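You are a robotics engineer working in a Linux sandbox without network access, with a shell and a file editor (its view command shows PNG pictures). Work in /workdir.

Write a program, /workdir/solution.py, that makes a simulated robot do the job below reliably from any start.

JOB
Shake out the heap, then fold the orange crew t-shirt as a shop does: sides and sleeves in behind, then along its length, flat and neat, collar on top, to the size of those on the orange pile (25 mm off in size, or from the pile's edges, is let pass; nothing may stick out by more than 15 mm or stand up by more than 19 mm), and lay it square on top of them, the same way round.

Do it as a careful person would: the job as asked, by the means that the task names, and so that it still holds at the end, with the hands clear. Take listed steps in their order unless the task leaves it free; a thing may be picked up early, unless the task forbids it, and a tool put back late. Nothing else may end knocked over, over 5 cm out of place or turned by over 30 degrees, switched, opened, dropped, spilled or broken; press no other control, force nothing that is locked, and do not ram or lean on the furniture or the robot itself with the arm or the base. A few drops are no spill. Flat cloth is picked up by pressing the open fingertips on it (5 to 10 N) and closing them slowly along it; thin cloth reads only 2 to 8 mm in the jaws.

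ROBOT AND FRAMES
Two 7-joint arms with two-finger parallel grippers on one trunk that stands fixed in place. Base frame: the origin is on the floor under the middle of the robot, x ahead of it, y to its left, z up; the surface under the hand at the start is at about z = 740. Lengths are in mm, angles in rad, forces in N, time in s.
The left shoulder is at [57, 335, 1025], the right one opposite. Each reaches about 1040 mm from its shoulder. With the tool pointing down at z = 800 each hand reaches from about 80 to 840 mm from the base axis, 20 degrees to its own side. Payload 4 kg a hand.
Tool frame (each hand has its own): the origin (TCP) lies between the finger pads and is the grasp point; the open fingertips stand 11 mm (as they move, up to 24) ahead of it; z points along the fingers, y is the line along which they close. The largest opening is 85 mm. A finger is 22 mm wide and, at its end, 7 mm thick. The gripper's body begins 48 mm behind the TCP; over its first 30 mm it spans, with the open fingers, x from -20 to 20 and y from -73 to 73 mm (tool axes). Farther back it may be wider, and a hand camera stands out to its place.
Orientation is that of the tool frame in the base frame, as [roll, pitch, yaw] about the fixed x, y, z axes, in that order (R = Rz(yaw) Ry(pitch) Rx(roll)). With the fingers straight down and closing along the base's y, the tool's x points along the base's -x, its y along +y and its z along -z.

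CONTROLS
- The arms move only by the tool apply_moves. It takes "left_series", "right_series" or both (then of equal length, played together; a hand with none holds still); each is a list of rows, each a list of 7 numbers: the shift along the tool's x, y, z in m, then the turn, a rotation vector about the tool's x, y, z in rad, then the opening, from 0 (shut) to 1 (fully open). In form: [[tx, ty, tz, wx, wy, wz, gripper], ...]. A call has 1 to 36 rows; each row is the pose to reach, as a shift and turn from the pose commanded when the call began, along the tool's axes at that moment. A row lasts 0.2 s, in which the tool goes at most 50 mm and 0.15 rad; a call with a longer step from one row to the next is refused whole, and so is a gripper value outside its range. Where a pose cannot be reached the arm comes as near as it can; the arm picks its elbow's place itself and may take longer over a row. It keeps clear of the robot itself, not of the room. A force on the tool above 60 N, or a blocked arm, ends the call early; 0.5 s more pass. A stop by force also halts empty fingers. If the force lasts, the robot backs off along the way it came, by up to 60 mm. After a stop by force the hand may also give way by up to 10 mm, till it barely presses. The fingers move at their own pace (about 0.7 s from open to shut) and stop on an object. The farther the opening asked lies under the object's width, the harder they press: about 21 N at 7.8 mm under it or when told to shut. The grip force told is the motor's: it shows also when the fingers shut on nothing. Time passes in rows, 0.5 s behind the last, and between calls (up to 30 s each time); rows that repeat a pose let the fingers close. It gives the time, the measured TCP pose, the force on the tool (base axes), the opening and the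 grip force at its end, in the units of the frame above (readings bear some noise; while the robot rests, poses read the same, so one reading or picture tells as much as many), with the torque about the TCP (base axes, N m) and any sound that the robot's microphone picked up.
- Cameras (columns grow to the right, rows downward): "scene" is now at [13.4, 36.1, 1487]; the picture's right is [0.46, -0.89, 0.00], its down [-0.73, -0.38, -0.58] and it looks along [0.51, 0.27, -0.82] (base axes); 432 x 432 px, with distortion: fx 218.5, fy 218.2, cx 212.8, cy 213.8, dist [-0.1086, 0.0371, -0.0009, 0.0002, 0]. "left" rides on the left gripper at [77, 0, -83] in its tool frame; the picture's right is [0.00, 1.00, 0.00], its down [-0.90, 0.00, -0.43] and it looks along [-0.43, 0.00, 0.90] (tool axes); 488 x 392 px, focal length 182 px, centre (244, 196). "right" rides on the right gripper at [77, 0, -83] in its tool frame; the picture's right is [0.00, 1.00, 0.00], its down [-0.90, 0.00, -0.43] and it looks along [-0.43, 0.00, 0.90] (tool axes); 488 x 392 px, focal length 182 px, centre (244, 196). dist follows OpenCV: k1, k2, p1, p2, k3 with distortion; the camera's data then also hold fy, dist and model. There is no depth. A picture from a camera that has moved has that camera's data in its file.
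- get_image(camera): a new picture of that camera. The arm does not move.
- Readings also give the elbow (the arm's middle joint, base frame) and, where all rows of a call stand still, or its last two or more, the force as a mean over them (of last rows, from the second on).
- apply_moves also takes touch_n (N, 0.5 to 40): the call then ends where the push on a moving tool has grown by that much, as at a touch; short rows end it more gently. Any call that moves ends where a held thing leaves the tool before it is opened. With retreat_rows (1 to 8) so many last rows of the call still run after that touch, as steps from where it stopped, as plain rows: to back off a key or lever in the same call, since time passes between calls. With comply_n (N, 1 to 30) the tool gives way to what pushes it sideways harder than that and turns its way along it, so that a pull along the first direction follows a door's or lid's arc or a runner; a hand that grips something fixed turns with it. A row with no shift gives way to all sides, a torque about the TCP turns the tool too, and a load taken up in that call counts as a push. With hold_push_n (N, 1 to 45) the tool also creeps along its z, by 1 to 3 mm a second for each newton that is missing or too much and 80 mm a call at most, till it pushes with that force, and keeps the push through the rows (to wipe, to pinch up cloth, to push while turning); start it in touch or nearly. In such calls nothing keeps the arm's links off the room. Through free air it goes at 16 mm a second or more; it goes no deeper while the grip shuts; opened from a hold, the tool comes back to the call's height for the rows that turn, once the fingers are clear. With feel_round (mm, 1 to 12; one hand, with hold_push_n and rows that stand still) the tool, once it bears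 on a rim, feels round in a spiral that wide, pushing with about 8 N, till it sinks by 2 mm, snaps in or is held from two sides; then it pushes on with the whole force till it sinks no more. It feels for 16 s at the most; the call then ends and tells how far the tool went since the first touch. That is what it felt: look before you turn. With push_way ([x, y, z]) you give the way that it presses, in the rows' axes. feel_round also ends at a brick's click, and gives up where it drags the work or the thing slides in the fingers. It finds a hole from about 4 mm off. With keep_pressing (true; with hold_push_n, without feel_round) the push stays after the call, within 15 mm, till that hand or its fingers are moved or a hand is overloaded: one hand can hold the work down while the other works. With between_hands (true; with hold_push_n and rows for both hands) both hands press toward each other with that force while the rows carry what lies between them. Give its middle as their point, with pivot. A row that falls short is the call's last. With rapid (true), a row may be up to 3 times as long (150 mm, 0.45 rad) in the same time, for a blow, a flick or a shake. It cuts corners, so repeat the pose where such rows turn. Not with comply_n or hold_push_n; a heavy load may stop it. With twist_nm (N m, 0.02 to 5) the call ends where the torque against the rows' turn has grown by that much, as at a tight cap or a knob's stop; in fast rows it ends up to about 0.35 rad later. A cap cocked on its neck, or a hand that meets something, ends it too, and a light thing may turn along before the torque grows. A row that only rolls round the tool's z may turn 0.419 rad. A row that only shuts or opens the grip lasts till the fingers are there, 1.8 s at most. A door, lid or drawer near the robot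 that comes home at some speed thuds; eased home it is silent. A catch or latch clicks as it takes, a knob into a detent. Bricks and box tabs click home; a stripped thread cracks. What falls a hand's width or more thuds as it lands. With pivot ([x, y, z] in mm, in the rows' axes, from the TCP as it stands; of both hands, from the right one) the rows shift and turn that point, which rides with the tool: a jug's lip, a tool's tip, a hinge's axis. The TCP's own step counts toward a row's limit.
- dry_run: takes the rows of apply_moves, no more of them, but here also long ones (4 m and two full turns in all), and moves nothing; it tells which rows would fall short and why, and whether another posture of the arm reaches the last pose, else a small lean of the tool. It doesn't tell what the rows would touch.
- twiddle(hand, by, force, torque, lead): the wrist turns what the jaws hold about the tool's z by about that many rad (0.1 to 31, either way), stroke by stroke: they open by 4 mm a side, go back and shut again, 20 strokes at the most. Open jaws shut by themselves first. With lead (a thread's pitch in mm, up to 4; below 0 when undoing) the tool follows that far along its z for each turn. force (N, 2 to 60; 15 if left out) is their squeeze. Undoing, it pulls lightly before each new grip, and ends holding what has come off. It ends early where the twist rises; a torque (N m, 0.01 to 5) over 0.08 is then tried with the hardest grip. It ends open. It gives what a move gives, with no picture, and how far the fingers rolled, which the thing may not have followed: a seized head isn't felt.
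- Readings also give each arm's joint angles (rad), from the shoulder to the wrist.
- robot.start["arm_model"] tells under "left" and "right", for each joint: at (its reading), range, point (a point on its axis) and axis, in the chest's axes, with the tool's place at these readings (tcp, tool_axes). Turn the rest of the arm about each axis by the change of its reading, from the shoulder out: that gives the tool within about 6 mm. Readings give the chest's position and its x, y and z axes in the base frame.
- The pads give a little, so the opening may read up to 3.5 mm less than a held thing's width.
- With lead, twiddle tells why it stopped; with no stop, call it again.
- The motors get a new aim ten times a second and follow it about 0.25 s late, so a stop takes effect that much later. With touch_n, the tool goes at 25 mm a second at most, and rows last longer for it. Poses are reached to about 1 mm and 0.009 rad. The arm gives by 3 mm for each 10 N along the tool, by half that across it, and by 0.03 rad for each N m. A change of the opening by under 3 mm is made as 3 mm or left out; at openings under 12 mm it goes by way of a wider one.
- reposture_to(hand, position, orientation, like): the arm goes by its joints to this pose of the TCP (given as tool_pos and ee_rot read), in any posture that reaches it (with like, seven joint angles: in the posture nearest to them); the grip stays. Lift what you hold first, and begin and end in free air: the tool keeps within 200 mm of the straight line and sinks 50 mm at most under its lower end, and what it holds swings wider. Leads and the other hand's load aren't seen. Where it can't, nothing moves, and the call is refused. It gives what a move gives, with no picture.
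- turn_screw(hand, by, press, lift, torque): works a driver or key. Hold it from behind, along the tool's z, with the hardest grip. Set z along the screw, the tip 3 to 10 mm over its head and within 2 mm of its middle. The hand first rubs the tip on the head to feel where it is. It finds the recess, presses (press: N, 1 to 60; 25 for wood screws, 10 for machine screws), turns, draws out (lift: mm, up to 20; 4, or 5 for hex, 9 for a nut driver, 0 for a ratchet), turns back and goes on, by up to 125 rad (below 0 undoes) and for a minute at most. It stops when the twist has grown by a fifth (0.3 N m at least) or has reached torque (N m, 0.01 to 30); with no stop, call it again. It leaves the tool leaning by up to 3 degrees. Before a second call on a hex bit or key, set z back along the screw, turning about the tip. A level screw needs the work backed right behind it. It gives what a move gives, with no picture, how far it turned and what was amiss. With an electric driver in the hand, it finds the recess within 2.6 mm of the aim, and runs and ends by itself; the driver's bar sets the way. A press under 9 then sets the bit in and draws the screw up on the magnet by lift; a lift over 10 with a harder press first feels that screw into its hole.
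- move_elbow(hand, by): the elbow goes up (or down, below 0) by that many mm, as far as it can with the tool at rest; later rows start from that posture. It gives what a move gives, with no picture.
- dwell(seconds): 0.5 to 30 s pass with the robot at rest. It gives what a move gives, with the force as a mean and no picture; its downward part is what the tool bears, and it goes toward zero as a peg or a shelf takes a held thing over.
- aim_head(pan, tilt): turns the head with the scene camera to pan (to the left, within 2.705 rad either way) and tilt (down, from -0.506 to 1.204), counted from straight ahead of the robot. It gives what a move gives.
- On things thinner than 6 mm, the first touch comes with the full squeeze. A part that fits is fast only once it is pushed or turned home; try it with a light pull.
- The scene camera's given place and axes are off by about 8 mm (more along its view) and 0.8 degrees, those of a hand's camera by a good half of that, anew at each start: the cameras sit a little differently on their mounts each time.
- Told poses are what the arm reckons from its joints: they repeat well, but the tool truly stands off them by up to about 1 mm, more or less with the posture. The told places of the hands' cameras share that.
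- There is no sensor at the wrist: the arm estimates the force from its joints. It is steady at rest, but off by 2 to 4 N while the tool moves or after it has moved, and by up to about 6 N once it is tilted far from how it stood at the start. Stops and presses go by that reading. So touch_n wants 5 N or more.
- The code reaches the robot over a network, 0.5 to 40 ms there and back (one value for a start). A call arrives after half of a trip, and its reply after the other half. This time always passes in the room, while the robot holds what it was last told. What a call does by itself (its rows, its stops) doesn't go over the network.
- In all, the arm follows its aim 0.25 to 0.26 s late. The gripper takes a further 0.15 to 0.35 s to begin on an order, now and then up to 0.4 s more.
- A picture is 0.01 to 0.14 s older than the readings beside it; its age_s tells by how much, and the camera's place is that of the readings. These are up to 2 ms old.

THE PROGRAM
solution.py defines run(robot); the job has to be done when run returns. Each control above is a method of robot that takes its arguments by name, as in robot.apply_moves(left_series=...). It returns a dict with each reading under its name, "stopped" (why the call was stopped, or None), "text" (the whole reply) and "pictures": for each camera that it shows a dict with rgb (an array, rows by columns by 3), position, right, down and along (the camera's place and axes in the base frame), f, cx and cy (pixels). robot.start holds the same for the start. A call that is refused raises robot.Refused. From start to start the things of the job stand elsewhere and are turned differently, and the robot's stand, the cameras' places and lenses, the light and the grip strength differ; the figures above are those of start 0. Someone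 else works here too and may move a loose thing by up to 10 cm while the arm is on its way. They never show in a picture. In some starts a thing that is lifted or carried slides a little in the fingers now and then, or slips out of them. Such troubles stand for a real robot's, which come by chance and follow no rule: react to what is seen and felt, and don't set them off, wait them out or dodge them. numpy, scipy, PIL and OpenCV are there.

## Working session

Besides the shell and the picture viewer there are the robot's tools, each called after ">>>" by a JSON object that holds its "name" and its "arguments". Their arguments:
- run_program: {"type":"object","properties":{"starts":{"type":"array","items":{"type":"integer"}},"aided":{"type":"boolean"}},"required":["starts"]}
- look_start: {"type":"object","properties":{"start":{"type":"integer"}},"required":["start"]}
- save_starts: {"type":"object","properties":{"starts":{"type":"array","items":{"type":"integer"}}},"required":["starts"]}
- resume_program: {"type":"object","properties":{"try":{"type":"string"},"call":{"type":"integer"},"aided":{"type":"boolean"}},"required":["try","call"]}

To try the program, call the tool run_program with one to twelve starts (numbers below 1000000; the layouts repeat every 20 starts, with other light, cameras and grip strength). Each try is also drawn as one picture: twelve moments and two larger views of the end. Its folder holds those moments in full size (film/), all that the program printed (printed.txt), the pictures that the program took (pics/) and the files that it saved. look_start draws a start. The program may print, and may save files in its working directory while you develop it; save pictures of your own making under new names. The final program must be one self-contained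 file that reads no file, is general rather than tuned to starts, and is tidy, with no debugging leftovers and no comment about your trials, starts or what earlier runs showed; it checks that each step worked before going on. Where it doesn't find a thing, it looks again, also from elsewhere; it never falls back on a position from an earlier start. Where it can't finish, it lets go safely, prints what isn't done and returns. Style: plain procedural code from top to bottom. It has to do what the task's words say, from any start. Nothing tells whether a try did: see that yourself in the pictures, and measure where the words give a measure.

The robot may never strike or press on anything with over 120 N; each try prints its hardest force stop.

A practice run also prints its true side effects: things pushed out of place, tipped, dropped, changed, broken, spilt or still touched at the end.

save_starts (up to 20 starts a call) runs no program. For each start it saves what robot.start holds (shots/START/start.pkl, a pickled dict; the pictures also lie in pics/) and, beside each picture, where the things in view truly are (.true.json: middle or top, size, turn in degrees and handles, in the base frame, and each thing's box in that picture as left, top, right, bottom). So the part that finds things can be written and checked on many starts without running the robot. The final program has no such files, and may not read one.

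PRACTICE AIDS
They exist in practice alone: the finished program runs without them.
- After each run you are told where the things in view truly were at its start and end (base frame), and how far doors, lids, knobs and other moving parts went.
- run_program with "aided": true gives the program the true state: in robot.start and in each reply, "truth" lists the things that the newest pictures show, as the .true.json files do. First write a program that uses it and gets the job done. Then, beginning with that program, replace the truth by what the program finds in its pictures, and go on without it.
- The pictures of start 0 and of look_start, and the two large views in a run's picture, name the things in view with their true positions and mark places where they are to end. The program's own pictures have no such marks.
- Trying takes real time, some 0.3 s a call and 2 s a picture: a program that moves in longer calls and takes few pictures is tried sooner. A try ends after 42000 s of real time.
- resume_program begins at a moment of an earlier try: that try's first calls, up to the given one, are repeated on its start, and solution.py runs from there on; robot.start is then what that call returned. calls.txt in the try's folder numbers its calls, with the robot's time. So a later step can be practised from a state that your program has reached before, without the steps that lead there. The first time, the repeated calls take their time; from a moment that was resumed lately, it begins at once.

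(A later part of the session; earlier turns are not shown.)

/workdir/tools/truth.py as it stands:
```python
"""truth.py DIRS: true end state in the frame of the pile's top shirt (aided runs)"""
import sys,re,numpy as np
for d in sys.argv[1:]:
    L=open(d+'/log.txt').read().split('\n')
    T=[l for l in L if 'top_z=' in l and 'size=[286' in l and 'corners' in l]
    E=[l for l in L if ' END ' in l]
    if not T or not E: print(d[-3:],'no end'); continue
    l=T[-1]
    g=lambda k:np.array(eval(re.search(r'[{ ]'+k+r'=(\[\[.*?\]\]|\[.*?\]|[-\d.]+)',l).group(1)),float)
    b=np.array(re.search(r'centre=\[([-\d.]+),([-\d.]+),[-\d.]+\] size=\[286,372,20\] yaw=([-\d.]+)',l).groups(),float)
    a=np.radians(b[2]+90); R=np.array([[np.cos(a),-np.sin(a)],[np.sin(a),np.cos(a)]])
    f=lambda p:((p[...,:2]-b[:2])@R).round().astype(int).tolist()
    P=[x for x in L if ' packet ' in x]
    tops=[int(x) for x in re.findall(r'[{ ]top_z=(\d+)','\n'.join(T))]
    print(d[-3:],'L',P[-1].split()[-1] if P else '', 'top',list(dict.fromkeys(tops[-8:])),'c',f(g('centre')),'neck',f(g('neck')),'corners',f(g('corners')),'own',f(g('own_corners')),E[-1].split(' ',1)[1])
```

```bash
cd /workdir; for d in runs/017_start*; do echo "== $d K=$(( ${d: -3} % 12 ))"; awk '/ hem /{f=1} f' $d/log.txt | grep -vE " pic | follow " | awk '/ packet |SETBACK/{print; exit} {print}' | cut -c1-215; done
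```

```text
== runs/017_start200 K=8
100.9 hem 1.60 [-105,106] 345 115 -8
100.9 pinch {left=[893,269]} 54 0
104.6   . press_and_shut<pinch 9 | l [889,270,768] F[0, 0, 3] w54.4 lag5 q[0.1, 1.3, -0.3, 0.5, 0.4, 0.9, -0.4] | r [419,-340,1199] F[0, 1, -2] w85.2 lag1 q[0.0, 0.1, 0.1, 1.2, -0.0, 1.8, 0.0]  t5066
106.2   . press_and_shut<pinch 2 | l [887,270,770] F[2, 0, 6] w25.2 lag6 q[0.0, 1.3, -0.3, 0.6, 0.4, 0.9, -0.4]  t5146
108.1   . press_and_shut<pinch 4 | l [886,270,791] F[0, 0, 1] w6.0 lag4 q[0.1, 1.3, -0.3, 0.6, 0.4, 0.9, -0.4]  t5234
108.1 hem held
111.1   . swing_over<fold_length 10 | l [348,197,808] F[0, 1, 1] w5.5 lag29 q[-0.4, 0.6, -0.7, 2.5, 0.2, -0.1, -0.5]  t5405
112.3   . swing_over<fold_length 2 | l [347,196,808] F[1, 2, 1] w5.5 lag29 q[-0.4, 0.6, -0.7, 2.5, 0.0, -0.1, -0.3]  t5475
112.3 short 28 [-9,593] [nan,21,24,27,30,31,31,31,32,32]
113.8   . swing_over<fold_length 4 | l [346,196,808] F[1, 1, 1] w5.5 lag91 q[-0.5, 0.6, -0.7, 2.5, -0.3, -0.1, 0.0]  t5559
114.5   . swing_over<fold_length 3 | l [346,196,808] F[1, 1, 1] w5.5 lag91 q[-0.5, 0.6, -0.7, 2.5, -0.3, -0.1, 0.0]  t5603
114.5 SETBACK a hand could not get to its place
== runs/017_start201 K=9
102.4 hem 1.21 [-101,99] 344 102 -2.71
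102.4 pinch {left=[906,249]} 54 0
107.1   . press_and_shut<pinch 9 | l [901,250,767] F[2, 3, 2] w54.3 lag4 q[0.1, 1.3, -0.4, 0.5, 0.6, 0.9, -0.5] | r [420,-341,1201] F[0, 0, -1] w84.9 lag1 q[0.0, 0.1, 0.1, 1.2, -0.0, 1.8, 0.0]  t5380
109.4   . press_and_shut<pinch 2 | l [899,250,770] F[0, 1, 6] w6.0 lag5 q[0.1, 1.3, -0.4, 0.5, 0.6, 0.9, -0.5]  t5502
110.8   . press_and_shut<pinch 4 | l [898,250,791] F[0, 2, 0] w3.6 lag3 q[0.1, 1.3, -0.4, 0.5, 0.6, 0.9, -0.5]  t5568
110.8 hem held
114.7   . swing_over<fold_length 12 | l [343,177,810] F[2, 1, 1] w3.6 lag17 q[-0.4, 0.6, -0.7, 2.5, -0.1, -0.1, -0.3]  t5761
115.4   . swing_over<fold_length 2 | l [343,178,810] F[1, 1, 0] w3.6 lag16 q[-0.4, 0.6, -0.7, 2.5, -0.1, -0.1, -0.3]  t5793
115.4 short 4.55 [-1.81,592] [nan,6.84,7.68,6.78,4.72,2.55,3.13,2.97,2.80,2.09]
116.7   . fold_length<persist 1 | l [343,178,802] F[2, 0, 1] w3.6 lag1 q[-0.5, 0.7, -0.8, 2.5, -0.6, -0.2, 0.3]  t5843
118.2   . let_go<fold_length 4 | l [343,178,802] F[1, 0, 0] w30.3 lag108 q[-0.5, 0.7, -0.8, 2.5, -0.6, -0.2, 0.3]  t5884
122.0   . let_go<fold_length 4 | l [305,172,903] F[2, 0, 0] w30.3 lag1 q[-0.7, 0.1, -0.9, 2.5, -0.7, 0.4, 0.3]  t5957
125.3   . picture_from_above<find_pile 6 | l [481,659,1151] F[0, 1, 0] w85.2 lag1 q[-0.9, 0.4, -0.4, 1.1, 0.2, 1.5, -0.1] | r [569,-246,1138] F[-2, -1, -1] w84.9 lag2 q[0.2, 0.4, 0.0, 1.1, 0.0, 1.5, -0.2]  t5965
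125.3 pile {origin=[662,-244] angle=0.21 size=[347,269] top=779}
127.9   . picture_from_above<lift_onto_pile 5 | l [481,659,1150] F[0, 1, 0] w85.2 lag2 q[-0.9, 0.4, -0.4, 1.1, 0.2, 1.5, -0.1] | r [339,149,1137] F[-2, -1, 2] w84.9 lag2 q[1.1, 0.6, -0.1, 0.8, 0.2, 1.7, -1.1]  t5971
127.9 strip [[-120,-123,-126,-123,-124,-119,-113],[131,128,128,129,129,127,125]] 340 667
127.9 packet [-122,128] {left=340 right=342} 326
== runs/017_start202 K=10
== runs/017_start203 K=11
95.5 hem -2.42 [-92,105] 345 112 -6.97
95.5 pinch {left=[917,223]} 58 0
100.7   . press_and_shut<pinch 9 | l [908,232,765] F[-1, -2, 1] w58.1 lag1 q[-0.1, 1.5, -0.4, 0.3, -0.1, 1.0, 0.8] | r [419,-341,1203] F[1, 0, 1] w85.1 lag3 q[-0.0, 0.1, 0.0, 1.2, 0.0, 1.8, 0.0]  t5127
102.4   . press_and_shut<pinch 2 | l [906,233,769] F[-3, 0, 3] w3.7 lag4 q[-0.1, 1.4, -0.4, 0.3, -0.1, 1.0, 0.8]  t5215
104.5   . press_and_shut<pinch 4 | l [907,235,792] F[-1, -1, -1] w3.3 lag2 q[-0.1, 1.4, -0.4, 0.3, -0.1, 1.0, 0.8]  t5318
104.5 hem held
108.7   . swing_over<fold_length 13 | l [333,146,821] F[-1, 0, -1] w3.3 lag24 q[-0.3, 0.6, -0.8, 2.5, -0.4, -0.1, 0.8]  t5556
109.4   . swing_over<fold_length 2 | l [333,146,821] F[-1, -1, 0] w3.3 lag24 q[-0.3, 0.6, -0.8, 2.5, -0.4, -0.2, 0.8]  t5596
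109.4 short 25 [-13,606] [36,34,32,29,27,25,21,18,17,16]
110.6   . swing_over<fold_length 3 | l [332,146,820] F[-1, 0, 0] w3.3 lag62 q[-0.3, 0.6, -0.8, 2.5, -0.6, -0.2, 0.9]  t5665
111.5   . swing_over<fold_length 3 | l [331,145,821] F[0, 0, 0] w3.3 lag62 q[-0.4, 0.6, -0.9, 2.5, -0.7, -0.2, 1.0]  t5713
111.5 SETBACK a hand could not get to its place
== runs/017_start204 K=0
== runs/017_start205 K=1
95.7 hem 9 [-114,104] 342 117 -13
95.7 pinch {left=[873,275]} 74 0
100.1   . press_and_shut<pinch 9 | l [868,276,762] F[1, -1, 2] w73.3 lag2 q[0.1, 1.3, -0.1, 0.5, 0.2, 1.0, -0.3] | r [422,-340,1199] F[-2, 3, 0] w85.1 lag2 q[-0.1, 0.1, -0.1, 1.2, 0.0, 1.8, 0.0]  t4770
102.9   . press_and_shut<pinch 2 | l [866,276,770] F[0, -2, 5] w9.9 lag5 q[0.1, 1.3, -0.1, 0.5, 0.2, 1.0, -0.3]  t4904
104.2   . press_and_shut<pinch 4 | l [865,276,788] F[0, 0, -2] w9.9 lag3 q[0.1, 1.3, -0.1, 0.5, 0.2, 1.0, -0.3]  t4984
104.2 hem held
107.2   . swing_over<fold_length 12 | l [341,210,818] F[2, -1, 1] w9.5 lag25 q[-0.6, 0.6, -0.8, 2.5, -0.4, -0.1, 0.1]  t5179
108.1   . swing_over<fold_length 2 | l [341,209,816] F[1, -1, 0] w9.5 lag24 q[-0.6, 0.6, -0.8, 2.5, -0.4, -0.1, 0.1]  t5240
108.1 short -5.80 [-8,577] [nan,nan,-4.46,-5.79,-3.13,-4.05,-5.98,-6.67,-6.75,-7.98]
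109.0   . fold_length<persist 1 | l [341,209,810] F[1, -1, 0] w9.5 lag1 q[-0.6, 0.6, -0.8, 2.5, -0.4, -0.1, 0.2]  t5301
110.4   . let_go<fold_length 4 | l [341,209,810] F[0, -1, -1] w30.4 lag107 q[-0.6, 0.6, -0.8, 2.5, -0.4, -0.1, 0.2]  t5385
111.8   . let_go<fold_length 4 | l [304,202,909] F[0, 0, -2] w30.4 lag1 q[-1.1, 0.1, -1.2, 2.5, -0.6, 0.5, 0.3]  t5471
115.0   . picture_from_above<find_pile 6 | l [480,659,1150] F[-2, 0, -1] w85.1 lag1 q[-1.1, 0.4, -0.7, 1.1, 0.3, 1.5, -0.2] | r [517,-199,1136] F[0, 0, -1] w85.1 lag2 q[0.2, 0.3, -0.2, 1.2, 0.1, 1.5, -0.4]  t5498
115.0 pile {origin=[609,-198] angle=-0.07 size=[354,275] top=779}
117.5   . picture_from_above<lift_onto_pile 5 | l [480,659,1150] F[0, -1, 0] w85.1 lag1 q[-1.1, 0.4, -0.7, 1.1, 0.3, 1.5, -0.2] | r [321,148,1136] F[0, 1, -1] w85.1 lag2 q[1.0, 0.6, -0.3, 0.8, 0.3, 1.7, -1.2]  t5505
117.5 strip [[-122,-125,-129,-131,-133,-133,-129],[115,118,123,126,128,132,133]] 342 666
117.5 packet [-120,118] {left=344 right=345} 321
== runs/017_start206 K=2
92.8 hem -0.58 [-97,109] 343
92.8 pinch {left=[902,342] right=[925,181]} 60 0
96.5   . press_and_shut<pinch 9 | l [893,343,766] F[0, 1, 0] w59.7 lag1 q[0.0, 1.3, 0.4, 0.5, -0.6, 0.9, 0.2] | r [915,172,767] F[2, 0, 0] w60.3 lag6 q[0.4, 1.6, -0.7, 0.3, 0.8, 0.2, -0.2]  t4837
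98.0   . press_and_shut<pinch 2 | l [892,343,767] F[0, -1, 1] w1.7 lag2 q[0.0, 1.3, 0.4, 0.6, -0.6, 0.9, 0.2] | r [910,169,763] F[-1, 1, -1] w1.7 lag3 q[0.4, 1.6, -0.6, 0.3, 0.8, 0.2, -0.3]  t4894
100.1   . press_and_shut<pinch 4 | l [892,344,792] F[0, 0, 1] w1.7 lag1 q[0.0, 1.3, 0.4, 0.6, -0.6, 1.0, 0.2] | r [910,169,791] F[-1, 1, -1] w1.7 lag6 q[0.4, 1.6, -0.6, 0.4, 1.0, 0.2, -0.4]  t4993
100.1 hem held
104.3   . swing_over<fold_length_two 10 | l [339,312,804] F[0, -2, 0] w1.7 lag2 q[-0.9, 0.8, -0.9, 2.1, 0.3, 0.7, 2.1] | r [338,133,802] F[1, 0, 1] w1.7 lag2 q[0.2, 1.2, -1.2, 1.6, 0.9, 0.8, 0.8]  t5208
104.3 short {left=49 right=46} {left=[81,583] right=[-81,597]} [52,50,47,46,45,45,45,45,46,nan]
105.7   . swing_over<fold_length_two 4 | l [238,306,805] F[0, 0, 0] w1.7 lag3 q[-1.0, 0.7, -0.9, 2.4, 0.4, 0.5, 2.1] | r [239,127,802] F[1, -1, 1] w1.7 lag2 q[0.3, 1.1, -1.1, 1.9, 1.0, 0.6, 0.5]  t5285
105.7 short {left=-56 right=-59} {left=[81,673] right=[-81,686]} [-55,-56,-57,-59,-60,-60,-60,-59,-58,-58]
106.5   . fold_length_two<persist 1 | l [239,305,797] F[1, 0, 1] w1.7 lag3 q[-1.0, 0.7, -0.9, 2.4, 0.4, 0.5, 2.1] | r [239,128,794] F[1, 0, 1] w1.7 lag2 q[0.3, 1.1, -1.1, 1.9, 1.0, 0.6, 0.5]  t5329
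108.1   . let_go<fold_length_two 4 | l [208,304,801] F[0, 0, 0] w24.4 lag95 q[-1.1, 0.7, -0.9, 2.5, 0.5, 0.5, 2.0] | r [201,124,799] F[0, 0, 1] w23.5 lag97 q[0.3, 1.0, -1.1, 2.0, 1.0, 0.5, 0.4]  t5426
109.3   . let_go<fold_length_two 3 | l [202,305,895] F[-1, 1, 0] w24.4 lag1 q[-1.5, 0.5, -1.4, 2.4, 0.2, 0.9, 2.2] | r [199,126,896] F[1, -1, 0] w23.5 lag1 q[0.2, 0.9, -1.3, 1.9, 0.8, 0.8, 0.5]  t5463
112.8   . picture_from_above<find_pile 11 | l [481,658,1150] F[-1, 0, -1] w85.3 lag2 q[-0.6, 0.4, 0.1, 1.1, -0.1, 1.4, 0.0] | r [422,-191,1136] F[0, 1, 1] w85.3 lag1 q[-0.6, 0.2, -1.2, 1.5, 0.3, 1.5, -0.7]  t5471
112.8 pile {origin=[514,-190] angle=-0.26 size=[353,272] top=779}
115.0   . picture_from_above<lift_onto_pile 4 | l [481,659,1150] F[1, 0, -2] w85.3 lag1 q[-0.6, 0.4, 0.1, 1.1, -0.1, 1.4, 0.0] | r [339,150,1136] F[1, 1, 0] w85.3 lag1 q[0.8, 0.7, -0.9, 0.8, 0.7, 1.8, -1.4]  t5477
115.0 strip [[-119,-125,-127,-128,-129,-130,-128],[123,125,124,122,118,117,116]] 403 705
115.0 packet [-116,125] {left=404 right=406} 300
== runs/017_start207 K=3
91.6 hem 27 [-94,126] 352 112 14
91.6 pinch {left=[860,285]} 54 0
95.1   . press_and_shut<pinch 9 | l [853,285,766] F[1, 1, 4] w54.4 lag2 q[0.2, 1.3, 0.3, 0.6, -0.2, 1.0, -0.2] | r [420,-341,1201] F[0, -1, 1] w85.3 lag2 q[-0.3, 0.1, -0.3, 1.2, 0.1, 1.8, -0.0]  t4783
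97.1   . press_and_shut<pinch 2 | l [854,286,770] F[-1, 2, 7] w7.9 lag4 q[0.2, 1.3, 0.3, 0.6, -0.2, 1.0, -0.2]  t4879
98.4   . press_and_shut<pinch 4 | l [851,284,789] F[0, -3, -1] w7.2 lag3 q[0.2, 1.3, 0.3, 0.6, -0.2, 1.1, -0.2]  t4953
98.4 hem held
102.0   . swing_over<fold_length 12 | l [332,180,841] F[2, 2, 0] w6.8 lag53 q[-0.4, 0.4, -0.8, 2.5, -1.1, -0.0, 0.7]  t5178
102.8   . swing_over<fold_length 3 | l [332,180,839] F[1, 1, 0] w6.8 lag51 q[-0.5, 0.5, -0.8, 2.5, -1.1, -0.0, 0.7]  t5231
102.8 SETBACK a hand could not get to its place
== runs/017_start208 K=4
93.4 hem 2.71 [-93,102] 346 93 9
93.4 pinch {left=[887,281]} 58 0
98.2   . press_and_shut<pinch 9 | l [881,291,766] F[-2, -3, 5] w58.5 lag3 q[-0.1, 1.4, 0.3, 0.3, -0.7, 1.2, 0.9] | r [418,-340,1200] F[-3, 0, -1] w85.3 lag2 q[0.2, 0.1, 0.2, 1.2, -0.0, 1.8, 0.0]  t4942
99.9   . press_and_shut<pinch 2 | l [880,289,770] F[-4, -5, 10] w1.6 lag3 q[-0.1, 1.4, 0.3, 0.3, -0.8, 1.2, 0.9]  t5022
101.3   . press_and_shut<pinch 4 | l [879,292,787] F[-3, -2, 1] w1.6 lag6 q[-0.1, 1.4, 0.3, 0.3, -0.7, 1.2, 0.9]  t5077
102.2   . spread_out<pinch 1 | l [879,292,771] F[-3, -2, 3] w1.6 lag3 q[-0.1, 1.4, 0.3, 0.3, -0.7, 1.2, 0.9]  t5120
104.3   . spread_out<pinch 3 | l [879,292,807] F[-3, -3, 1] w57.7 lag4 q[-0.1, 1.4, 0.3, 0.2, -0.7, 1.3, 0.9]  t5212
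104.3 pinch {left=[879,280]} 58 1
105.6   . press_and_shut<pinch 4 | l [874,289,763] F[-2, -2, 6] w71.2 lag3 q[-0.0, 1.4, 0.3, 0.4, -0.8, 1.2, 1.0] | r [418,-340,1200] F[-2, -1, -1] w85.3 lag2 q[0.2, 0.1, 0.2, 1.2, -0.0, 1.8, 0.0]  t5242
107.9   . press_and_shut<pinch 2 | l [872,290,770] F[-4, -3, 8] w8.1 lag4 q[-0.0, 1.4, 0.3, 0.4, -0.8, 1.1, 1.0]  t5354
109.2   . press_and_shut<pinch 4 | l [871,291,789] F[-3, -3, 1] w4.4 lag4 q[-0.0, 1.3, 0.3, 0.4, -0.8, 1.2, 0.9]  t5434
109.2 hem held
112.7   . swing_over<fold_length 10 | l [346,219,816] F[-2, -2, 2] w4.4 lag43 q[-0.3, 0.5, -0.3, 2.5, -1.6, 0.3, 2.3]  t5613
114.2   . swing_over<fold_length 2 | l [344,218,815] F[-2, -2, 3] w4.4 lag41 q[-0.5, 0.5, -0.6, 2.5, -1.8, 0.1, 2.5]  t5688
114.2 SETBACK a hand could not get to its place
== runs/017_start209 K=5
107.1 hem 14 [-84,61] 346 45 9
107.1 pinch {left=[930,233]} 58 0
112.5   . press_and_shut<pinch 9 | l [922,246,764] F[0, 0, 3] w58.8 lag1 q[-0.1, 1.5, 0.2, 0.3, -1.1, 1.1, 1.3] | r [420,-340,1200] F[-1, 0, 1] w85.2 lag2 q[-0.2, 0.1, -0.2, 1.2, 0.0, 1.8, -0.0]  t5434
113.8   . press_and_shut<pinch 2 | l [920,248,764] F[0, 1, 3] w0.0 lag1 q[-0.1, 1.5, 0.2, 0.3, -1.1, 1.0, 1.3]  t5487
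115.8   . press_and_shut<pinch 4 | l [920,248,789] F[-1, -2, 0] w0.0 lag1 q[-0.1, 1.5, 0.2, 0.3, -1.1, 1.1, 1.3]  t5551
115.8 pinch {left=[922,233]} 58 1
117.3   . press_and_shut<pinch 4 | l [915,244,763] F[0, 0, 3] w71.2 lag1 q[-0.1, 1.5, 0.2, 0.4, -1.1, 1.0, 1.4] | r [420,-340,1200] F[0, -1, 1] w85.2 lag2 q[-0.2, 0.1, -0.2, 1.2, 0.0, 1.8, -0.0]  t5577
118.8   . press_and_shut<pinch 2 | l [913,246,769] F[-2, -1, 6] w3.2 lag6 q[-0.1, 1.5, 0.2, 0.4, -1.1, 1.0, 1.4]  t5643
120.1   . press_and_shut<pinch 4 | l [911,248,788] F[-1, -1, 0] w2.8 lag1 q[-0.1, 1.4, 0.2, 0.4, -1.1, 1.0, 1.4]  t5707
120.9   . spread_out<pinch 1 | l [912,248,771] F[-2, -1, 2] w2.8 lag1 q[-0.1, 1.5, 0.2, 0.4, -1.1, 1.0, 1.4]  t5744
123.6   . spread_out<pinch 3 | l [913,248,808] F[-1, 0, 0] w58.4 lag1 q[-0.1, 1.4, 0.2, 0.5, -1.1, 1.0, 1.4]  t5807
123.6 pinch {left=[914,234]} 58 2
124.9   . press_and_shut<pinch 4 | l [910,242,760] F[-1, 0, 3] w85.2 lag2 q[-0.1, 1.5, 0.2, 0.5, -1.1, 1.0, 1.4] | r [420,-340,1200] F[-1, -1, 0] w85.2 lag2 q[-0.2, 0.1, -0.2, 1.2, 0.0, 1.8, -0.0]  t5817
127.0   . press_and_shut<pinch 2 | l [904,246,766] F[-2, -2, 6] w6.4 lag3 q[-0.1, 1.4, 0.2, 0.5, -1.1, 1.0, 1.5]  t5877
129.1   . press_and_shut<pinch 4 | l [905,248,788] F[-1, -1, 1] w6.4 lag1 q[-0.1, 1.4, 0.2, 0.5, -1.1, 1.0, 1.4]  t5937
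129.1 hem held
133.0   . swing_over<fold_length 12 | l [361,275,802] F[0, 1, 0] w6.4 lag1 q[-0.2, 0.5, 0.2, 2.4, -1.2, 0.6, 2.3]  t6066
133.0 short 3.81 [20,582] [25,24,20,16,11,4.32,-3.71,-10,-14,-17]
133.7   . fold_length<persist 1 | l [361,275,794] F[0, 0, 1] w6.4 lag1 q[-0.2, 0.6, 0.1, 2.4, -1.2, 0.6, 2.3]  t6096
136.0   . let_go<fold_length 4 | l [323,276,894] F[0, -1, 1] w30.4 lag1 q[-0.1, 0.2, 0.3, 2.4, -0.7, 0.8, 1.8]  t6160
138.6   . picture_from_above<find_pile 7 | l [480,660,1150] F[-1, -1, 1] w85.2 lag1 q[-0.3, 0.4, 0.7, 1.1, -0.3, 1.5, 0.2] | r [518,-314,1136] F[-1, -1, 1] w85.2 lag1 q[-0.1, 0.2, -0.3, 1.3, 0.1, 1.5, -0.1]  t6179
138.6 pile {origin=[611,-314] angle=0.03 size=[353,272] top=779}
141.6   . picture_from_above<lift_onto_pile 5 | l [480,659,1150] F[0, -2, 1] w85.2 lag1 q[-0.3, 0.4, 0.7, 1.1, -0.3, 1.5, 0.2] | r [380,148,1137] F[-2, 0, 1] w85.2 lag2 q[0.9, 0.7, -0.4, 0.7, 0.4, 1.8, -1.1]  t6187
141.6 strip [[-110,-117,-121,-129,-133,-134,-132],[143,145,143,142,138,130,128]] 339 676
141.6 packet [-114,134] {left=340 right=360} 326
== runs/017_start210 K=6
100.9 hem 26 [-105,137] 358 75 36
100.9 pinch {left=[868,321]} 74 0
104.7   . press_and_shut<pinch 9 | l [867,321,764] F[1, 0, 2] w73.2 lag5 q[0.1, 1.3, 0.3, 0.5, -0.2, 1.0, -0.1] | r [420,-340,1202] F[2, -2, 0] w85.3 lag2 q[-0.1, 0.1, -0.1, 1.2, 0.0, 1.8, 0.0]  t5069
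106.2   . press_and_shut<pinch 2 | l [866,321,771] F[0, 1, 6] w21.6 lag8 q[0.1, 1.3, 0.3, 0.5, -0.2, 1.0, -0.1]  t5140
108.2   . press_and_shut<pinch 4 | l [865,321,793] F[1, 1, 3] w3.2 lag5 q[0.1, 1.3, 0.3, 0.5, -0.2, 1.1, -0.1]  t5243
108.2 hem held
112.2   . swing_over<fold_length 10 | l [343,239,808] F[1, 0, 1] w3.2 lag27 q[-0.7, 0.6, -0.8, 2.5, -0.9, -0.1, 0.8]  t5491
113.8   . swing_over<fold_length 2 | l [342,239,808] F[-1, -1, 3] w3.2 lag25 q[-0.8, 0.7, -0.9, 2.5, -1.1, -0.1, 1.1]  t5581
113.8 short 26 [20,595] [10,12,11,8,14,26,32,36,41,23]
114.8   . swing_over<fold_length 3 | l [342,239,808] F[1, 0, 3] w3.2 lag77 q[-0.8, 0.7, -0.9, 2.5, -1.2, -0.1, 1.1]  t5633
115.9   . swing_over<fold_length 3 | l [341,239,808] F[0, 0, 2] w3.2 lag76 q[-0.8, 0.7, -0.9, 2.5, -1.2, -0.1, 1.1]  t5689
115.9 SETBACK a hand could not get to its place
== runs/017_start211 K=7
90.4 hem 21 [-107,101] 352
90.4 pinch {left=[865,362] right=[883,199]} 60 0
94.8   . press_and_shut<pinch 9 | l [858,363,764] F[-1, -2, -2] w59.8 lag2 q[0.0, 1.3, 0.5, 0.5, -0.6, 1.1, 0.2] | r [870,185,763] F[2, 0, 3] w59.5 lag4 q[0.4, 1.5, -0.5, 0.5, 0.9, 0.2, -0.5]  t4516
96.6   . press_and_shut<pinch 2 | l [857,364,767] F[0, -2, 0] w5.2 lag2 q[0.0, 1.3, 0.5, 0.6, -0.6, 1.1, 0.2] | r [866,185,764] F[-1, 1, 5] w11.2 lag3 q[0.4, 1.5, -0.5, 0.6, 0.9, 0.2, -0.5]  t4611
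98.7   . press_and_shut<pinch 4 | l [857,363,791] F[-1, 0, 1] w5.2 lag2 q[0.0, 1.3, 0.5, 0.5, -0.6, 1.1, 0.2] | r [867,184,788] F[0, -2, -1] w4.9 lag3 q[0.4, 1.5, -0.5, 0.6, 0.9, 0.2, -0.5]  t4719
98.7 hem held
103.0   . swing_over<fold_length_two 12 | l [316,302,805] F[1, 0, 1] w5.2 lag3 q[-0.9, 0.7, -0.8, 2.2, 0.2, 0.6, 2.1] | r [345,119,802] F[1, 1, 0] w4.9 lag4 q[0.1, 1.2, -1.2, 1.6, 0.9, 0.9, 1.0]  t4962
103.0 short {left=28 right=24} {left=[82,585] right=[-82,582]} [31,29,26,24,22,21,21,23,23,nan]
104.2   . swing_over<fold_length_two 3 | l [263,296,804] F[1, -1, 2] w5.2 lag3 q[-0.9, 0.7, -0.8, 2.4, 0.2, 0.5, 2.1] | r [295,113,802] F[1, 1, 0] w4.9 lag4 q[0.2, 1.1, -1.2, 1.8, 0.9, 0.8, 0.8]  t5040
104.2 short {left=6.00 right=7.75} {left=[82,636] right=[-82,629]} [6.14,6.49,6.01,5.12,4.78,5.11,5.27,6.84,7.57,8]
105.1   . swing_over<fold_length_two 2 | l [234,292,805] F[1, 1, 0] w5.2 lag3 q[-1.0, 0.7, -0.8, 2.5, 0.2, 0.4, 2.1] | r [263,110,802] F[0, 1, -1] w4.9 lag4 q[0.2, 1.1, -1.2, 1.8, 0.9, 0.7, 0.7]  t5097
105.1 short {left=-24 right=-16} {left=[82,649] right=[-82,643]} [-27,-23,-22,-21,-21,-21,-18,-18,-17,-16]
105.9   . fold_length_two<persist 1 | l [233,291,798] F[2, 0, 1] w5.2 lag4 q[-0.9, 0.7, -0.8, 2.5, 0.3, 0.4, 2.1] | r [264,110,795] F[1, 0, 0] w4.9 lag3 q[0.2, 1.1, -1.2, 1.8, 0.9, 0.7, 0.7]  t5148
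108.2   . let_go<fold_length_two 4 | l [221,290,799] F[2, 1, 0] w24.5 lag99 q[-1.0, 0.7, -0.9, 2.5, 0.5, 0.4, 1.9] | r [226,104,799] F[2, -1, 0] w24.1 lag97 q[0.2, 1.1, -1.1, 1.9, 1.0, 0.6, 0.6]  t5260
109.4   . let_go<fold_length_two 3 | l [197,289,896] F[2, 0, -2] w24.5 lag1 q[-1.5, 0.5, -1.4, 2.5, 0.1, 0.8, 2.2] | r [227,108,896] F[1, 1, -2] w23.4 lag1 q[0.2, 1.0, -1.4, 1.9, 0.8, 0.8, 0.7]  t5320
113.7   . picture_from_above<find_pile 11 | l [480,660,1150] F[0, -2, -1] w85.0 lag1 q[-0.6, 0.4, 0.1, 1.1, -0.0, 1.4, 0.0] | r [523,-312,1137] F[0, -1, 0] w85.0 lag1 q[-0.6, 0.4, -1.1, 1.3, 0.4, 1.5, -0.4]  t5342
113.7 pile {origin=[618,-312] angle=-0.04 size=[348,270] top=779}
116.1   . picture_from_above<lift_onto_pile 5 | l [480,660,1150] F[-1, -1, -1] w85.0 lag1 q[-0.6, 0.4, 0.1, 1.1, -0.0, 1.4, 0.1] | r [308,151,1136] F[2, 0, -1] w85.0 lag2 q[0.8, 0.7, -0.9, 0.9, 0.7, 1.8, -1.4]  t535
116.1 strip [[-127,-133,-138,-144,-149,-150,-148],[124,123,122,122,127,128,118]] 363 699
116.1 packet [-116,134] {left=369 right=364} 332
```

```bash
cd /workdir; python3 tools/corners.py runs/017_start*; python3 tools/truth.py runs/017_start*; N=5 python3 tools/overlay.py ov runs/017_start{201,205,206,209,211}
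```

```text
017 200 (629,-45|616,-8) (637,-19|611,0) (95,-11|74,-8) (40,-44|74,-15)
017 201 (614,-50|644,-24) (624,-27|642,-7) (62,-28|75,-18) (23,-38|64,-8) H(-34,26|-38,-63) H(51,29|46,-52) E(12,49|27,-66)
017 203 (621,-22|642,-12) (632,-7|645,0) (302,-15|59,-11) (305,-15|46,-15)
017 205 (639,11|630,-4) (644,-3|612,2) (116,3|82,5) (2,-5|18,1) H(-24,31|-44,-43) H(27,34|57,-42) E(-10,40|12,-51)
017 206 (615,-13|628,-4) (619,-14|634,-16) (177,13|127,-64) (118,22|72,-57) (-62,26|-60,-80) E(49,21|41,-74) E(113,34|100,-91)
017 207 (641,25|635,17) (642,21|632,24) (-8,-6|42,-41)
017 208 (615,-34|636,4) (635,-1|643,23) (97,-8|114,29)
017 209 (492,22|613,44) (502,48|599,57) (190,49|55,57) (191,49|3,57) H(-79,57|-72,0) H(30,52|48,-26) E(95,55|-14,-23)
017 210 (652,114|623,22) (652,87|621,35) (122,74|121,39) (119,85|125,42)
017 211 (638,-8|628,-12) (647,1|632,-24) (52,71|78,-70) (41,76|67,-62) (25,73|38,-54) H(-52,143|-52,-92) H(37,134|27,-53) E(14,163|17,-77)
200 no end
201 L 326 top [825, 818] c [-17, 5] neck [162, 9] corners [[-165, 126], [-165, -123], [158, -113], [148, 127]] own [[151, 61], [134, -57], [67, 18], [-21, -36]] END 36 [0.63,-1.75,7.12,9]
202 no end
203 no end
204 no end
205 L 321 top [824, 819] c [-11, 9] neck [159, 27] corners [[-169, 110], [-165, -111], [159, -93], [136, 152]] own [[169, 67], [145, -25], [-1, -20], [42, -50]] END 14 [-1.58,-1.01,7.21,17]
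206 L 300 top [821, 816] c [7, -3] neck [196, -10] corners [[-167, -112], [190, -129], [195, 121], [-162, 112]] own [[83, 25], [97, -102], [100, 14], [113, -75]] END 11 [-4.46,10,19,-0.27]
207 no end
208 no end
209 L 326 top [821, 818] c [-10, 1] neck [163, -26] corners [[-183, 110], [-152, -118], [153, -146], [134, 129]] own [[68, 31], [176, -49], [82, 34], [71, -63]] END 28 [10,15,12,10]
210 no end
211 L 332 top [820, 818] c [-11, 12] neck [158, 3] corners [[-170, 116], [-167, -120], [161, -109], [144, 167]] own [[144, 167], [140, -75], [55, 27], [88, 67]] END 13 [2.04,-1.54,3.21,24]
```

View /workdir/view/ov.png

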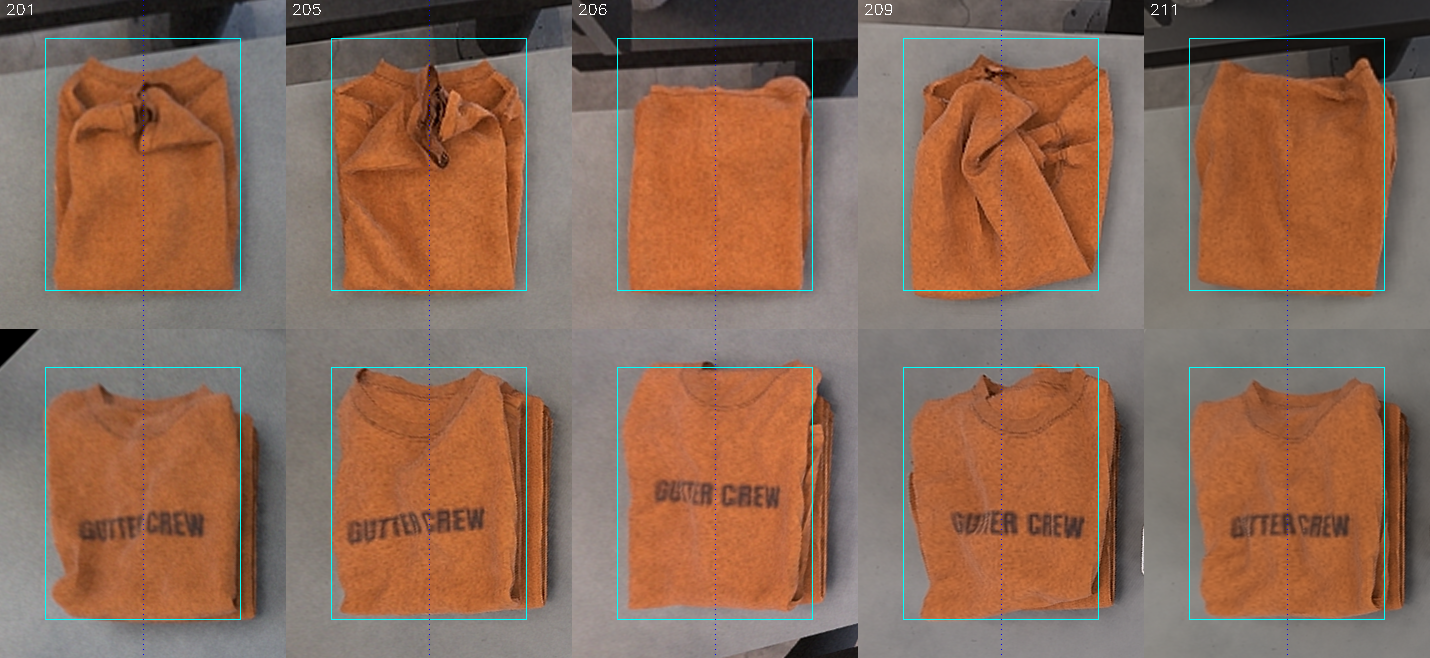

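```bash
cd /workdir; python3 tools/stage.py s1 5 "look<fold" left 0 200 1000 20 640 2.2 746 runs/017_start*; python3 tools/stage.py s2 5 "look<fold" left 1 200 1000 20 480 1.7 748 runs/017_start*; for d in runs/017_start*; do echo "== $d"; awk '/ hem /{exit} {print}' $d/log.txt | grep -E " (crease|flap|faint|sleeve|short|side|strip|SETBACK|REFUSED|pinch) " | awk '/ crease /{f=1} f' | cut -c1-170; done
```

```text
== runs/017_start200
58.5 crease [-0.95,244] 10 [-264,559]
58.5 faint 7.24 3.99
58.5 faint 9 3.40
58.5 flap 216 496
58.5 pinch {left=[409,424]} 25 0
69.8 sleeve -264 559 [-264,504]
72.7 short {left=-2.37 right=3.48} -26 [-4.91,-7.03,-0.29,7.70,11,15,nan,nan,nan,nan,nan,nan,-34,-5.46,-12]
75.3 short {left=-3.00 right=-1.69} -19 [-5.29,-6.05,-0.46,4.46,6.96,9,10,nan,nan,nan,nan,nan,nan,-7.45,-10]
77.2 short {left=6.16 right=-9} -2.13 [5.92,8.00,4.16,2.84,2.78,2.89,3.06,-0.39,nan,nan,nan,nan,nan,nan,-11]
82.7 side {right=[346,510] left=[233,14]} [-13,-10,-4.41,-6.97,-7.44,-5.69,-1.12,0.18,-2.71,-6.49,-7.44,-3.65,3.10,5.25,7.27] -5.40
82.7 pinch {left=[864,508] right=[357,547]} 38 0
92.5 short {left=13 right=14} 9 [8,13,13,11,13,12,10,7.75,7.61,8,10,12,16,20,21]
95.5 short {left=-1.22 right=3.12} -0.87 [-2.29,0.53,-3.10,-1.08,1.31,1.20,1.37,0.97,2.61,2.01,3.34,3.89,3.65,3.25,3.91]
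100.9 strip [[-112,-116,-123,-126,-135,-127,-118],[98,106,116,119,121,125,122]] -14 682
== runs/017_start201
60.0 crease [-0.95,256] 21 [-243,576]
60.0 faint 4.69 3.54
60.0 faint 6.65 3.18
60.0 flap 215 491
60.0 pinch {left=[430,408]} 25 0
70.7 sleeve -243 576 [-243,564]
73.2 short {left=-7.33 right=1.55} -7.87 [-12,-6.98,-4.45,-3.55,-0.64,-0.16,1.66,2.73,nan,nan,nan,nan,nan,nan,0.29]
78.9 side {right=[342,491] left=[239,24]} [2.43,1.29,-0.70,-1.84,-3.83,-2.00,-2.29,-1.31,-1.04,-3.04,-3.77,1.01,-1.84,3.37,10] -1.88
78.9 pinch {left=[867,487] right=[390,523]} 38 0
90.7 short {left=-0.09 right=-8} 15 [-2.33,-0.27,-0.48,-1.73,-5.92,-10,-15,-15,-13,-12,-9,-6.64,-4.63,-1.69,1.10]
93.7 short {left=6.73 right=10} -7.59 [4.70,7.10,10,7.14,7.72,12,13,11,11,10,11,12,9,5.72,1.97]
95.5 short {left=-0.05 right=3.47} -6.67 [-1.56,0.91,1.31,2.12,-0.21,2.89,4.82,5.61,5.41,4.13,3.82,4.68,3.62,-0.54,-3.54]
102.4 strip [[-104,-115,-124,-129,-133,-132,-118],[99,113,118,128,125,127,119]] -9 680
== runs/017_start202
56.9 crease [-0.92,251] 24 [-217,593]
56.9 faint 7.31 4.05
56.9 faint 7.41 3.09
56.9 flap 212 487
56.9 pinch {left=[423,397]} 25 0
65.1 pinch {left=[430,392]} 25 1
71.6 pinch {left=[423,397]} 25 0
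79.2 SETBACK the shirt did not open flat
== runs/017_start203
56.3 crease [-0.99,258] 14 [-231,574]
56.3 faint 4.99 3.27
56.3 faint 7.12 3.29
56.3 flap 210 482
56.3 pinch {left=[435,397]} 25 0
67.3 sleeve -231 574 [-231,562]
70.5 short {left=1.60 right=6.18} -11 [-0.38,1.01,4.27,5.45,7.22,10,11,13,nan,nan,nan,nan,nan,nan,2.08]
76.0 side {right=[344,500] left=[237,24]} [-2.76,-6.94,-10,-10,-11,-12,-12,-12,-13,-14,-17,-14,-8,0.57,9] -14
76.0 pinch {left=[867,469] right=[381,514]} 38 0
86.2 short {left=-17 right=-13} 7.69 [-20,-18,-17,-18,-15,-16,-19,-20,-19,-19,-16,-13,-10,-7.14,-5.64]
89.3 short {left=0.22 right=1.49} 10 [-2.55,-0.42,-0.27,-0.52,-0.20,-1.65,-4.33,-5.89,-5.51,-5.03,-2.27,1.33,5.51,7.56,8]
95.5 strip [[-109,-125,-133,-142,-149,-146,-128],[89,97,102,103,105,116,123]] -12 686
== runs/017_start204
56.5 crease [-0.82,216] 13 [-237,597]
56.5 faint 2.61 2.70
56.5 faint 2.59 2.38
56.5 flap 241 459
56.5 pinch {left=[446,457]} 25 0
62.4 pinch {left=[453,452]} 25 1
67.2 pinch {left=[459,448]} 25 2
74.7 SETBACK the shirt did not open flat
== runs/017_start205
59.1 crease [-0.79,219] 25 [-269,554]
59.1 faint 4.12 4.31
59.1 faint 7.76 3.01
59.1 flap 238 474
59.1 pinch {left=[422,450]} 25 0
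69.3 sleeve -269 554 [-269,497]
71.9 short {left=1.26 right=6.70} 2.28 [-0.25,1.73,1.79,2.44,1.46,-0.24,nan,nan,nan,nan,nan,nan,10,11,5.02]
78.1 side {right=[344,508] left=[216,20]} [-7.68,-5.14,-3.03,-1.36,1.61,6.25,12,17,17,14,11,6.64,3.87,3.63,6.80] 4.90
78.1 pinch {left=[852,493] right=[351,550]} 38 0
88.8 short {left=-5.54 right=-3.09} 9 [nan,-6.96,-6.16,-6.08,-7.27,-7.10,-8,-10,-10,-8,-7.43,-4.15,-2.42,2.67,6.26]
95.7 strip [[-115,-121,-120,-116,-124,-132,-127],[105,112,117,122,120,128,134]] -4.17 670
== runs/017_start206
55.1 crease [-1.04,283] 26 [-297,547]
55.1 faint 4.18 2.16
55.1 faint 4.65 2.11
55.1 flap 229 497
55.1 pinch {left=[432,464]} 25 0
65.7 sleeve -297 547 [-297,497]
68.3 short {left=5.59 right=7.26} -10 [2.81,7.24,7.40,6.47,nan,nan,nan,nan,nan,nan,nan,10,11,0.40,-0.79]
73.4 side {right=[350,511] left=[237,21]} [-5.76,-9,-7.83,-5.72,-3.61,1.49,3.60,3.28,-0.02,-3.33,-1.07,-4.38,-7.54,-2.71,-3.17] -4.19
73.4 pinch {left=[891,493] right=[396,583]} 38 0
84.4 short {left=-12 right=-3.39} -0.30 [-17,-15,-11,-5.93,-4.74,-5.10,-7.94,-10,-10,-8,-5.85,-3.65,-1.32,-0.43,-1.59]
87.4 short {left=1.92 right=0.71} -0.75 [-4.71,-1.30,3.98,5.31,6.78,4.53,2.31,-0.10,-1.72,-3.88,-1.33,0.90,1.79,3.43,-0.09]
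92.8 strip [[-112,-122,-128,-134,-141,-147,-142],[95,104,110,112,109,118,121]] -17 681
== runs/017_start207
57.1 crease [-0.77,200] 9 [-259,554]
57.1 faint 4.02 4.56
57.1 faint 9 3.67
57.1 flap 227 453
57.1 pinch {left=[422,434]} 25 0
66.0 sleeve -259 554 [-259,524]
68.6 short {left=7.66 right=-7.36} 17 [-44,7.68,5.49,1.77,-2.67,-7.72,-13,nan,nan,nan,nan,nan,nan,-2.22,-0.24]
71.6 short {left=-0.33 right=7.22} -2.14 [-5.60,0.81,0.56,1.40,2.62,3.14,nan,nan,nan,nan,nan,nan,10,9,4.87]
76.6 side {right=[343,511] left=[202,31]} [-6.83,-7.48,-4.75,-4.41,-2.25,0.61,5.15,10,13,14,13,13,4.22,8,5.81] 6.04
76.6 pinch {left=[822,487] right=[324,535]} 38 0
86.5 short {left=-3.11 right=1.94} 5.85 [nan,-3.50,-4.61,-2.77,-2.16,-2.06,-3.25,-4.64,-4.90,-3.17,-1.43,0.97,4.50,7.31,5.57]
91.6 strip [[-112,-117,-121,-124,-134,-151,-156],[109,110,113,111,108,109,105]] 13 672
== runs/017_start208
57.6 crease [-0.95,263] 28 [-227,592]
57.6 faint 5.83 3.96
57.6 faint 9 3.46
57.6 flap 214 493
57.6 pinch {left=[411,421]} 25 0
66.6 sleeve -227 592 [-227,580]
69.0 short {left=-7.70 right=-6.87} -9 [-10,-7.28,-6.12,-5.01,-3.47,-2.38,-2.09,-0.41,2.58,nan,nan,nan,nan,nan,nan]
74.1 side {right=[343,502] left=[245,21]} [14,10,9,8,6.98,5.91,5.94,4.87,1.45,-1.44,-1.37,3.57,5.17,11,19] -0.18
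74.1 pinch {left=[852,505] right=[363,544]} 38 0
85.0 short {left=6.63 right=6.40} 14 [2.29,5.75,5.98,6.32,4.63,1.93,-2.28,-3.03,-2.40,-1.02,2.00,5.85,10,17,13]
88.0 short {left=4.11 right=6.10} -3.30 [0.98,5.42,2.75,5.27,8,10,7.32,4.21,5.39,5.90,6.66,6.12,4.72,7.13,3.28]
93.4 strip [[-92,-104,-116,-124,-134,-129,-110],[104,113,127,131,131,133,129]] -8 683
== runs/017_start209
57.8 crease [-1.08,297] 30 [-301,560]
57.8 faint 1.76 2.71
57.8 faint 3.64 2.01
57.8 flap 225 480
57.8 pinch {left=[472,470]} 25 0
66.6 pinch {left=[472,470]} 25 -1
72.4 pinch {left=[472,470]} 25 -2
80.7 sleeve -301 560 [-301,497]
84.1 short {left=1.80 right=14} -13 [-1.64,1.64,4.31,7.46,nan,nan,nan,nan,nan,nan,nan,16,15,12,2.89]
85.8 short {left=-4.63 right=4.00} -3.85 [-9,-2.86,-2.62,-2.67,nan,nan,nan,nan,nan,nan,nan,nan,4.83,5.89,1.18]
91.5 side {right=[349,509] left=[230,104]} [61,59,54,49,44,43,44,39,38,34,29,25,21,19,21] 21
91.5 pinch {left=[852,433] right=[453,571]} 38 0
101.8 short {left=-7.59 right=1.00} 5.11 [nan,nan,nan,-9,-5.08,-4.05,-4.18,-6.12,-6.03,-5.32,-2.86,-0.04,4.76,6.72,6.27]
107.1 strip [[-68,-78,-87,-94,-103,-112,-112],[79,109,126,132,138,146,152]] -3.19 672
== runs/017_start210
57.9 crease [-0.78,231] 38 [-273,563]
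57.9 faint 3.30 3.47
57.9 faint 4.89 4.24
57.9 flap 237 485
57.9 pinch {left=[422,453]} 25 0
64.4 pinch {left=[429,448]} 25 1
73.2 sleeve -273 563 [-273,497]
76.0 short {left=-7.83 right=-2.11} 5.72 [-8,-7.38,-7.41,-8,-9,-10,nan,nan,nan,nan,nan,nan,1.07,3.79,-0.53]
82.2 side {right=[345,507] left=[224,18]} [114,9,11,16,21,26,32,40,47,50,46,40,37,36,34] 36
82.2 pinch {left=[870,496] right=[369,547]} 38 0
93.7 short {left=10 right=7.51} 10 [-2.77,8,10,8,9,7.24,5.33,2.89,1.33,1.49,1.96,5.71,10,15,14]
95.5 short {left=1.06 right=5.52} -0.93 [-2.37,1.73,1.65,1.42,2.82,4.01,5.33,5.04,3.56,2.84,2.83,4.95,7.68,7.93,3.86]
100.9 strip [[-88,-91,-93,-86,-96,-113,-123],[152,159,159,153,140,141,133]] 4.34 685
== runs/017_start211
55.3 crease [-0.87,247] 32 [-278,548]
55.3 faint 3.44 3.05
55.3 faint 5.44 3.54
55.3 flap 233 485
55.3 pinch {left=[421,452]} 25 0
65.0 sleeve -278 548 [-278,497]
67.7 short {left=-3.69 right=0.55} -2.22 [-9,-3.19,-1.19,-0.47,-2.60,-4.12,nan,nan,nan,nan,nan,nan,-0.49,6.10,-2.41]
73.4 side {right=[346,513] left=[221,26]} [3.07,-1.40,0.80,3.00,6.74,11,14,17,20,19,19,15,12,8,10] 11
73.4 pinch {left=[855,493] right=[357,559]} 38 0
83.7 short {left=-1.74 right=1.03} 10 [nan,-3.61,-3.23,-2.48,-4.18,-3.02,-3.83,-5.30,-6.85,-6.18,-5.08,-1.90,3.06,5.96,9]
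90.4 strip [[-104,-108,-110,-112,-115,-124,-125],[106,119,123,123,124,130,133]] 12 677
```

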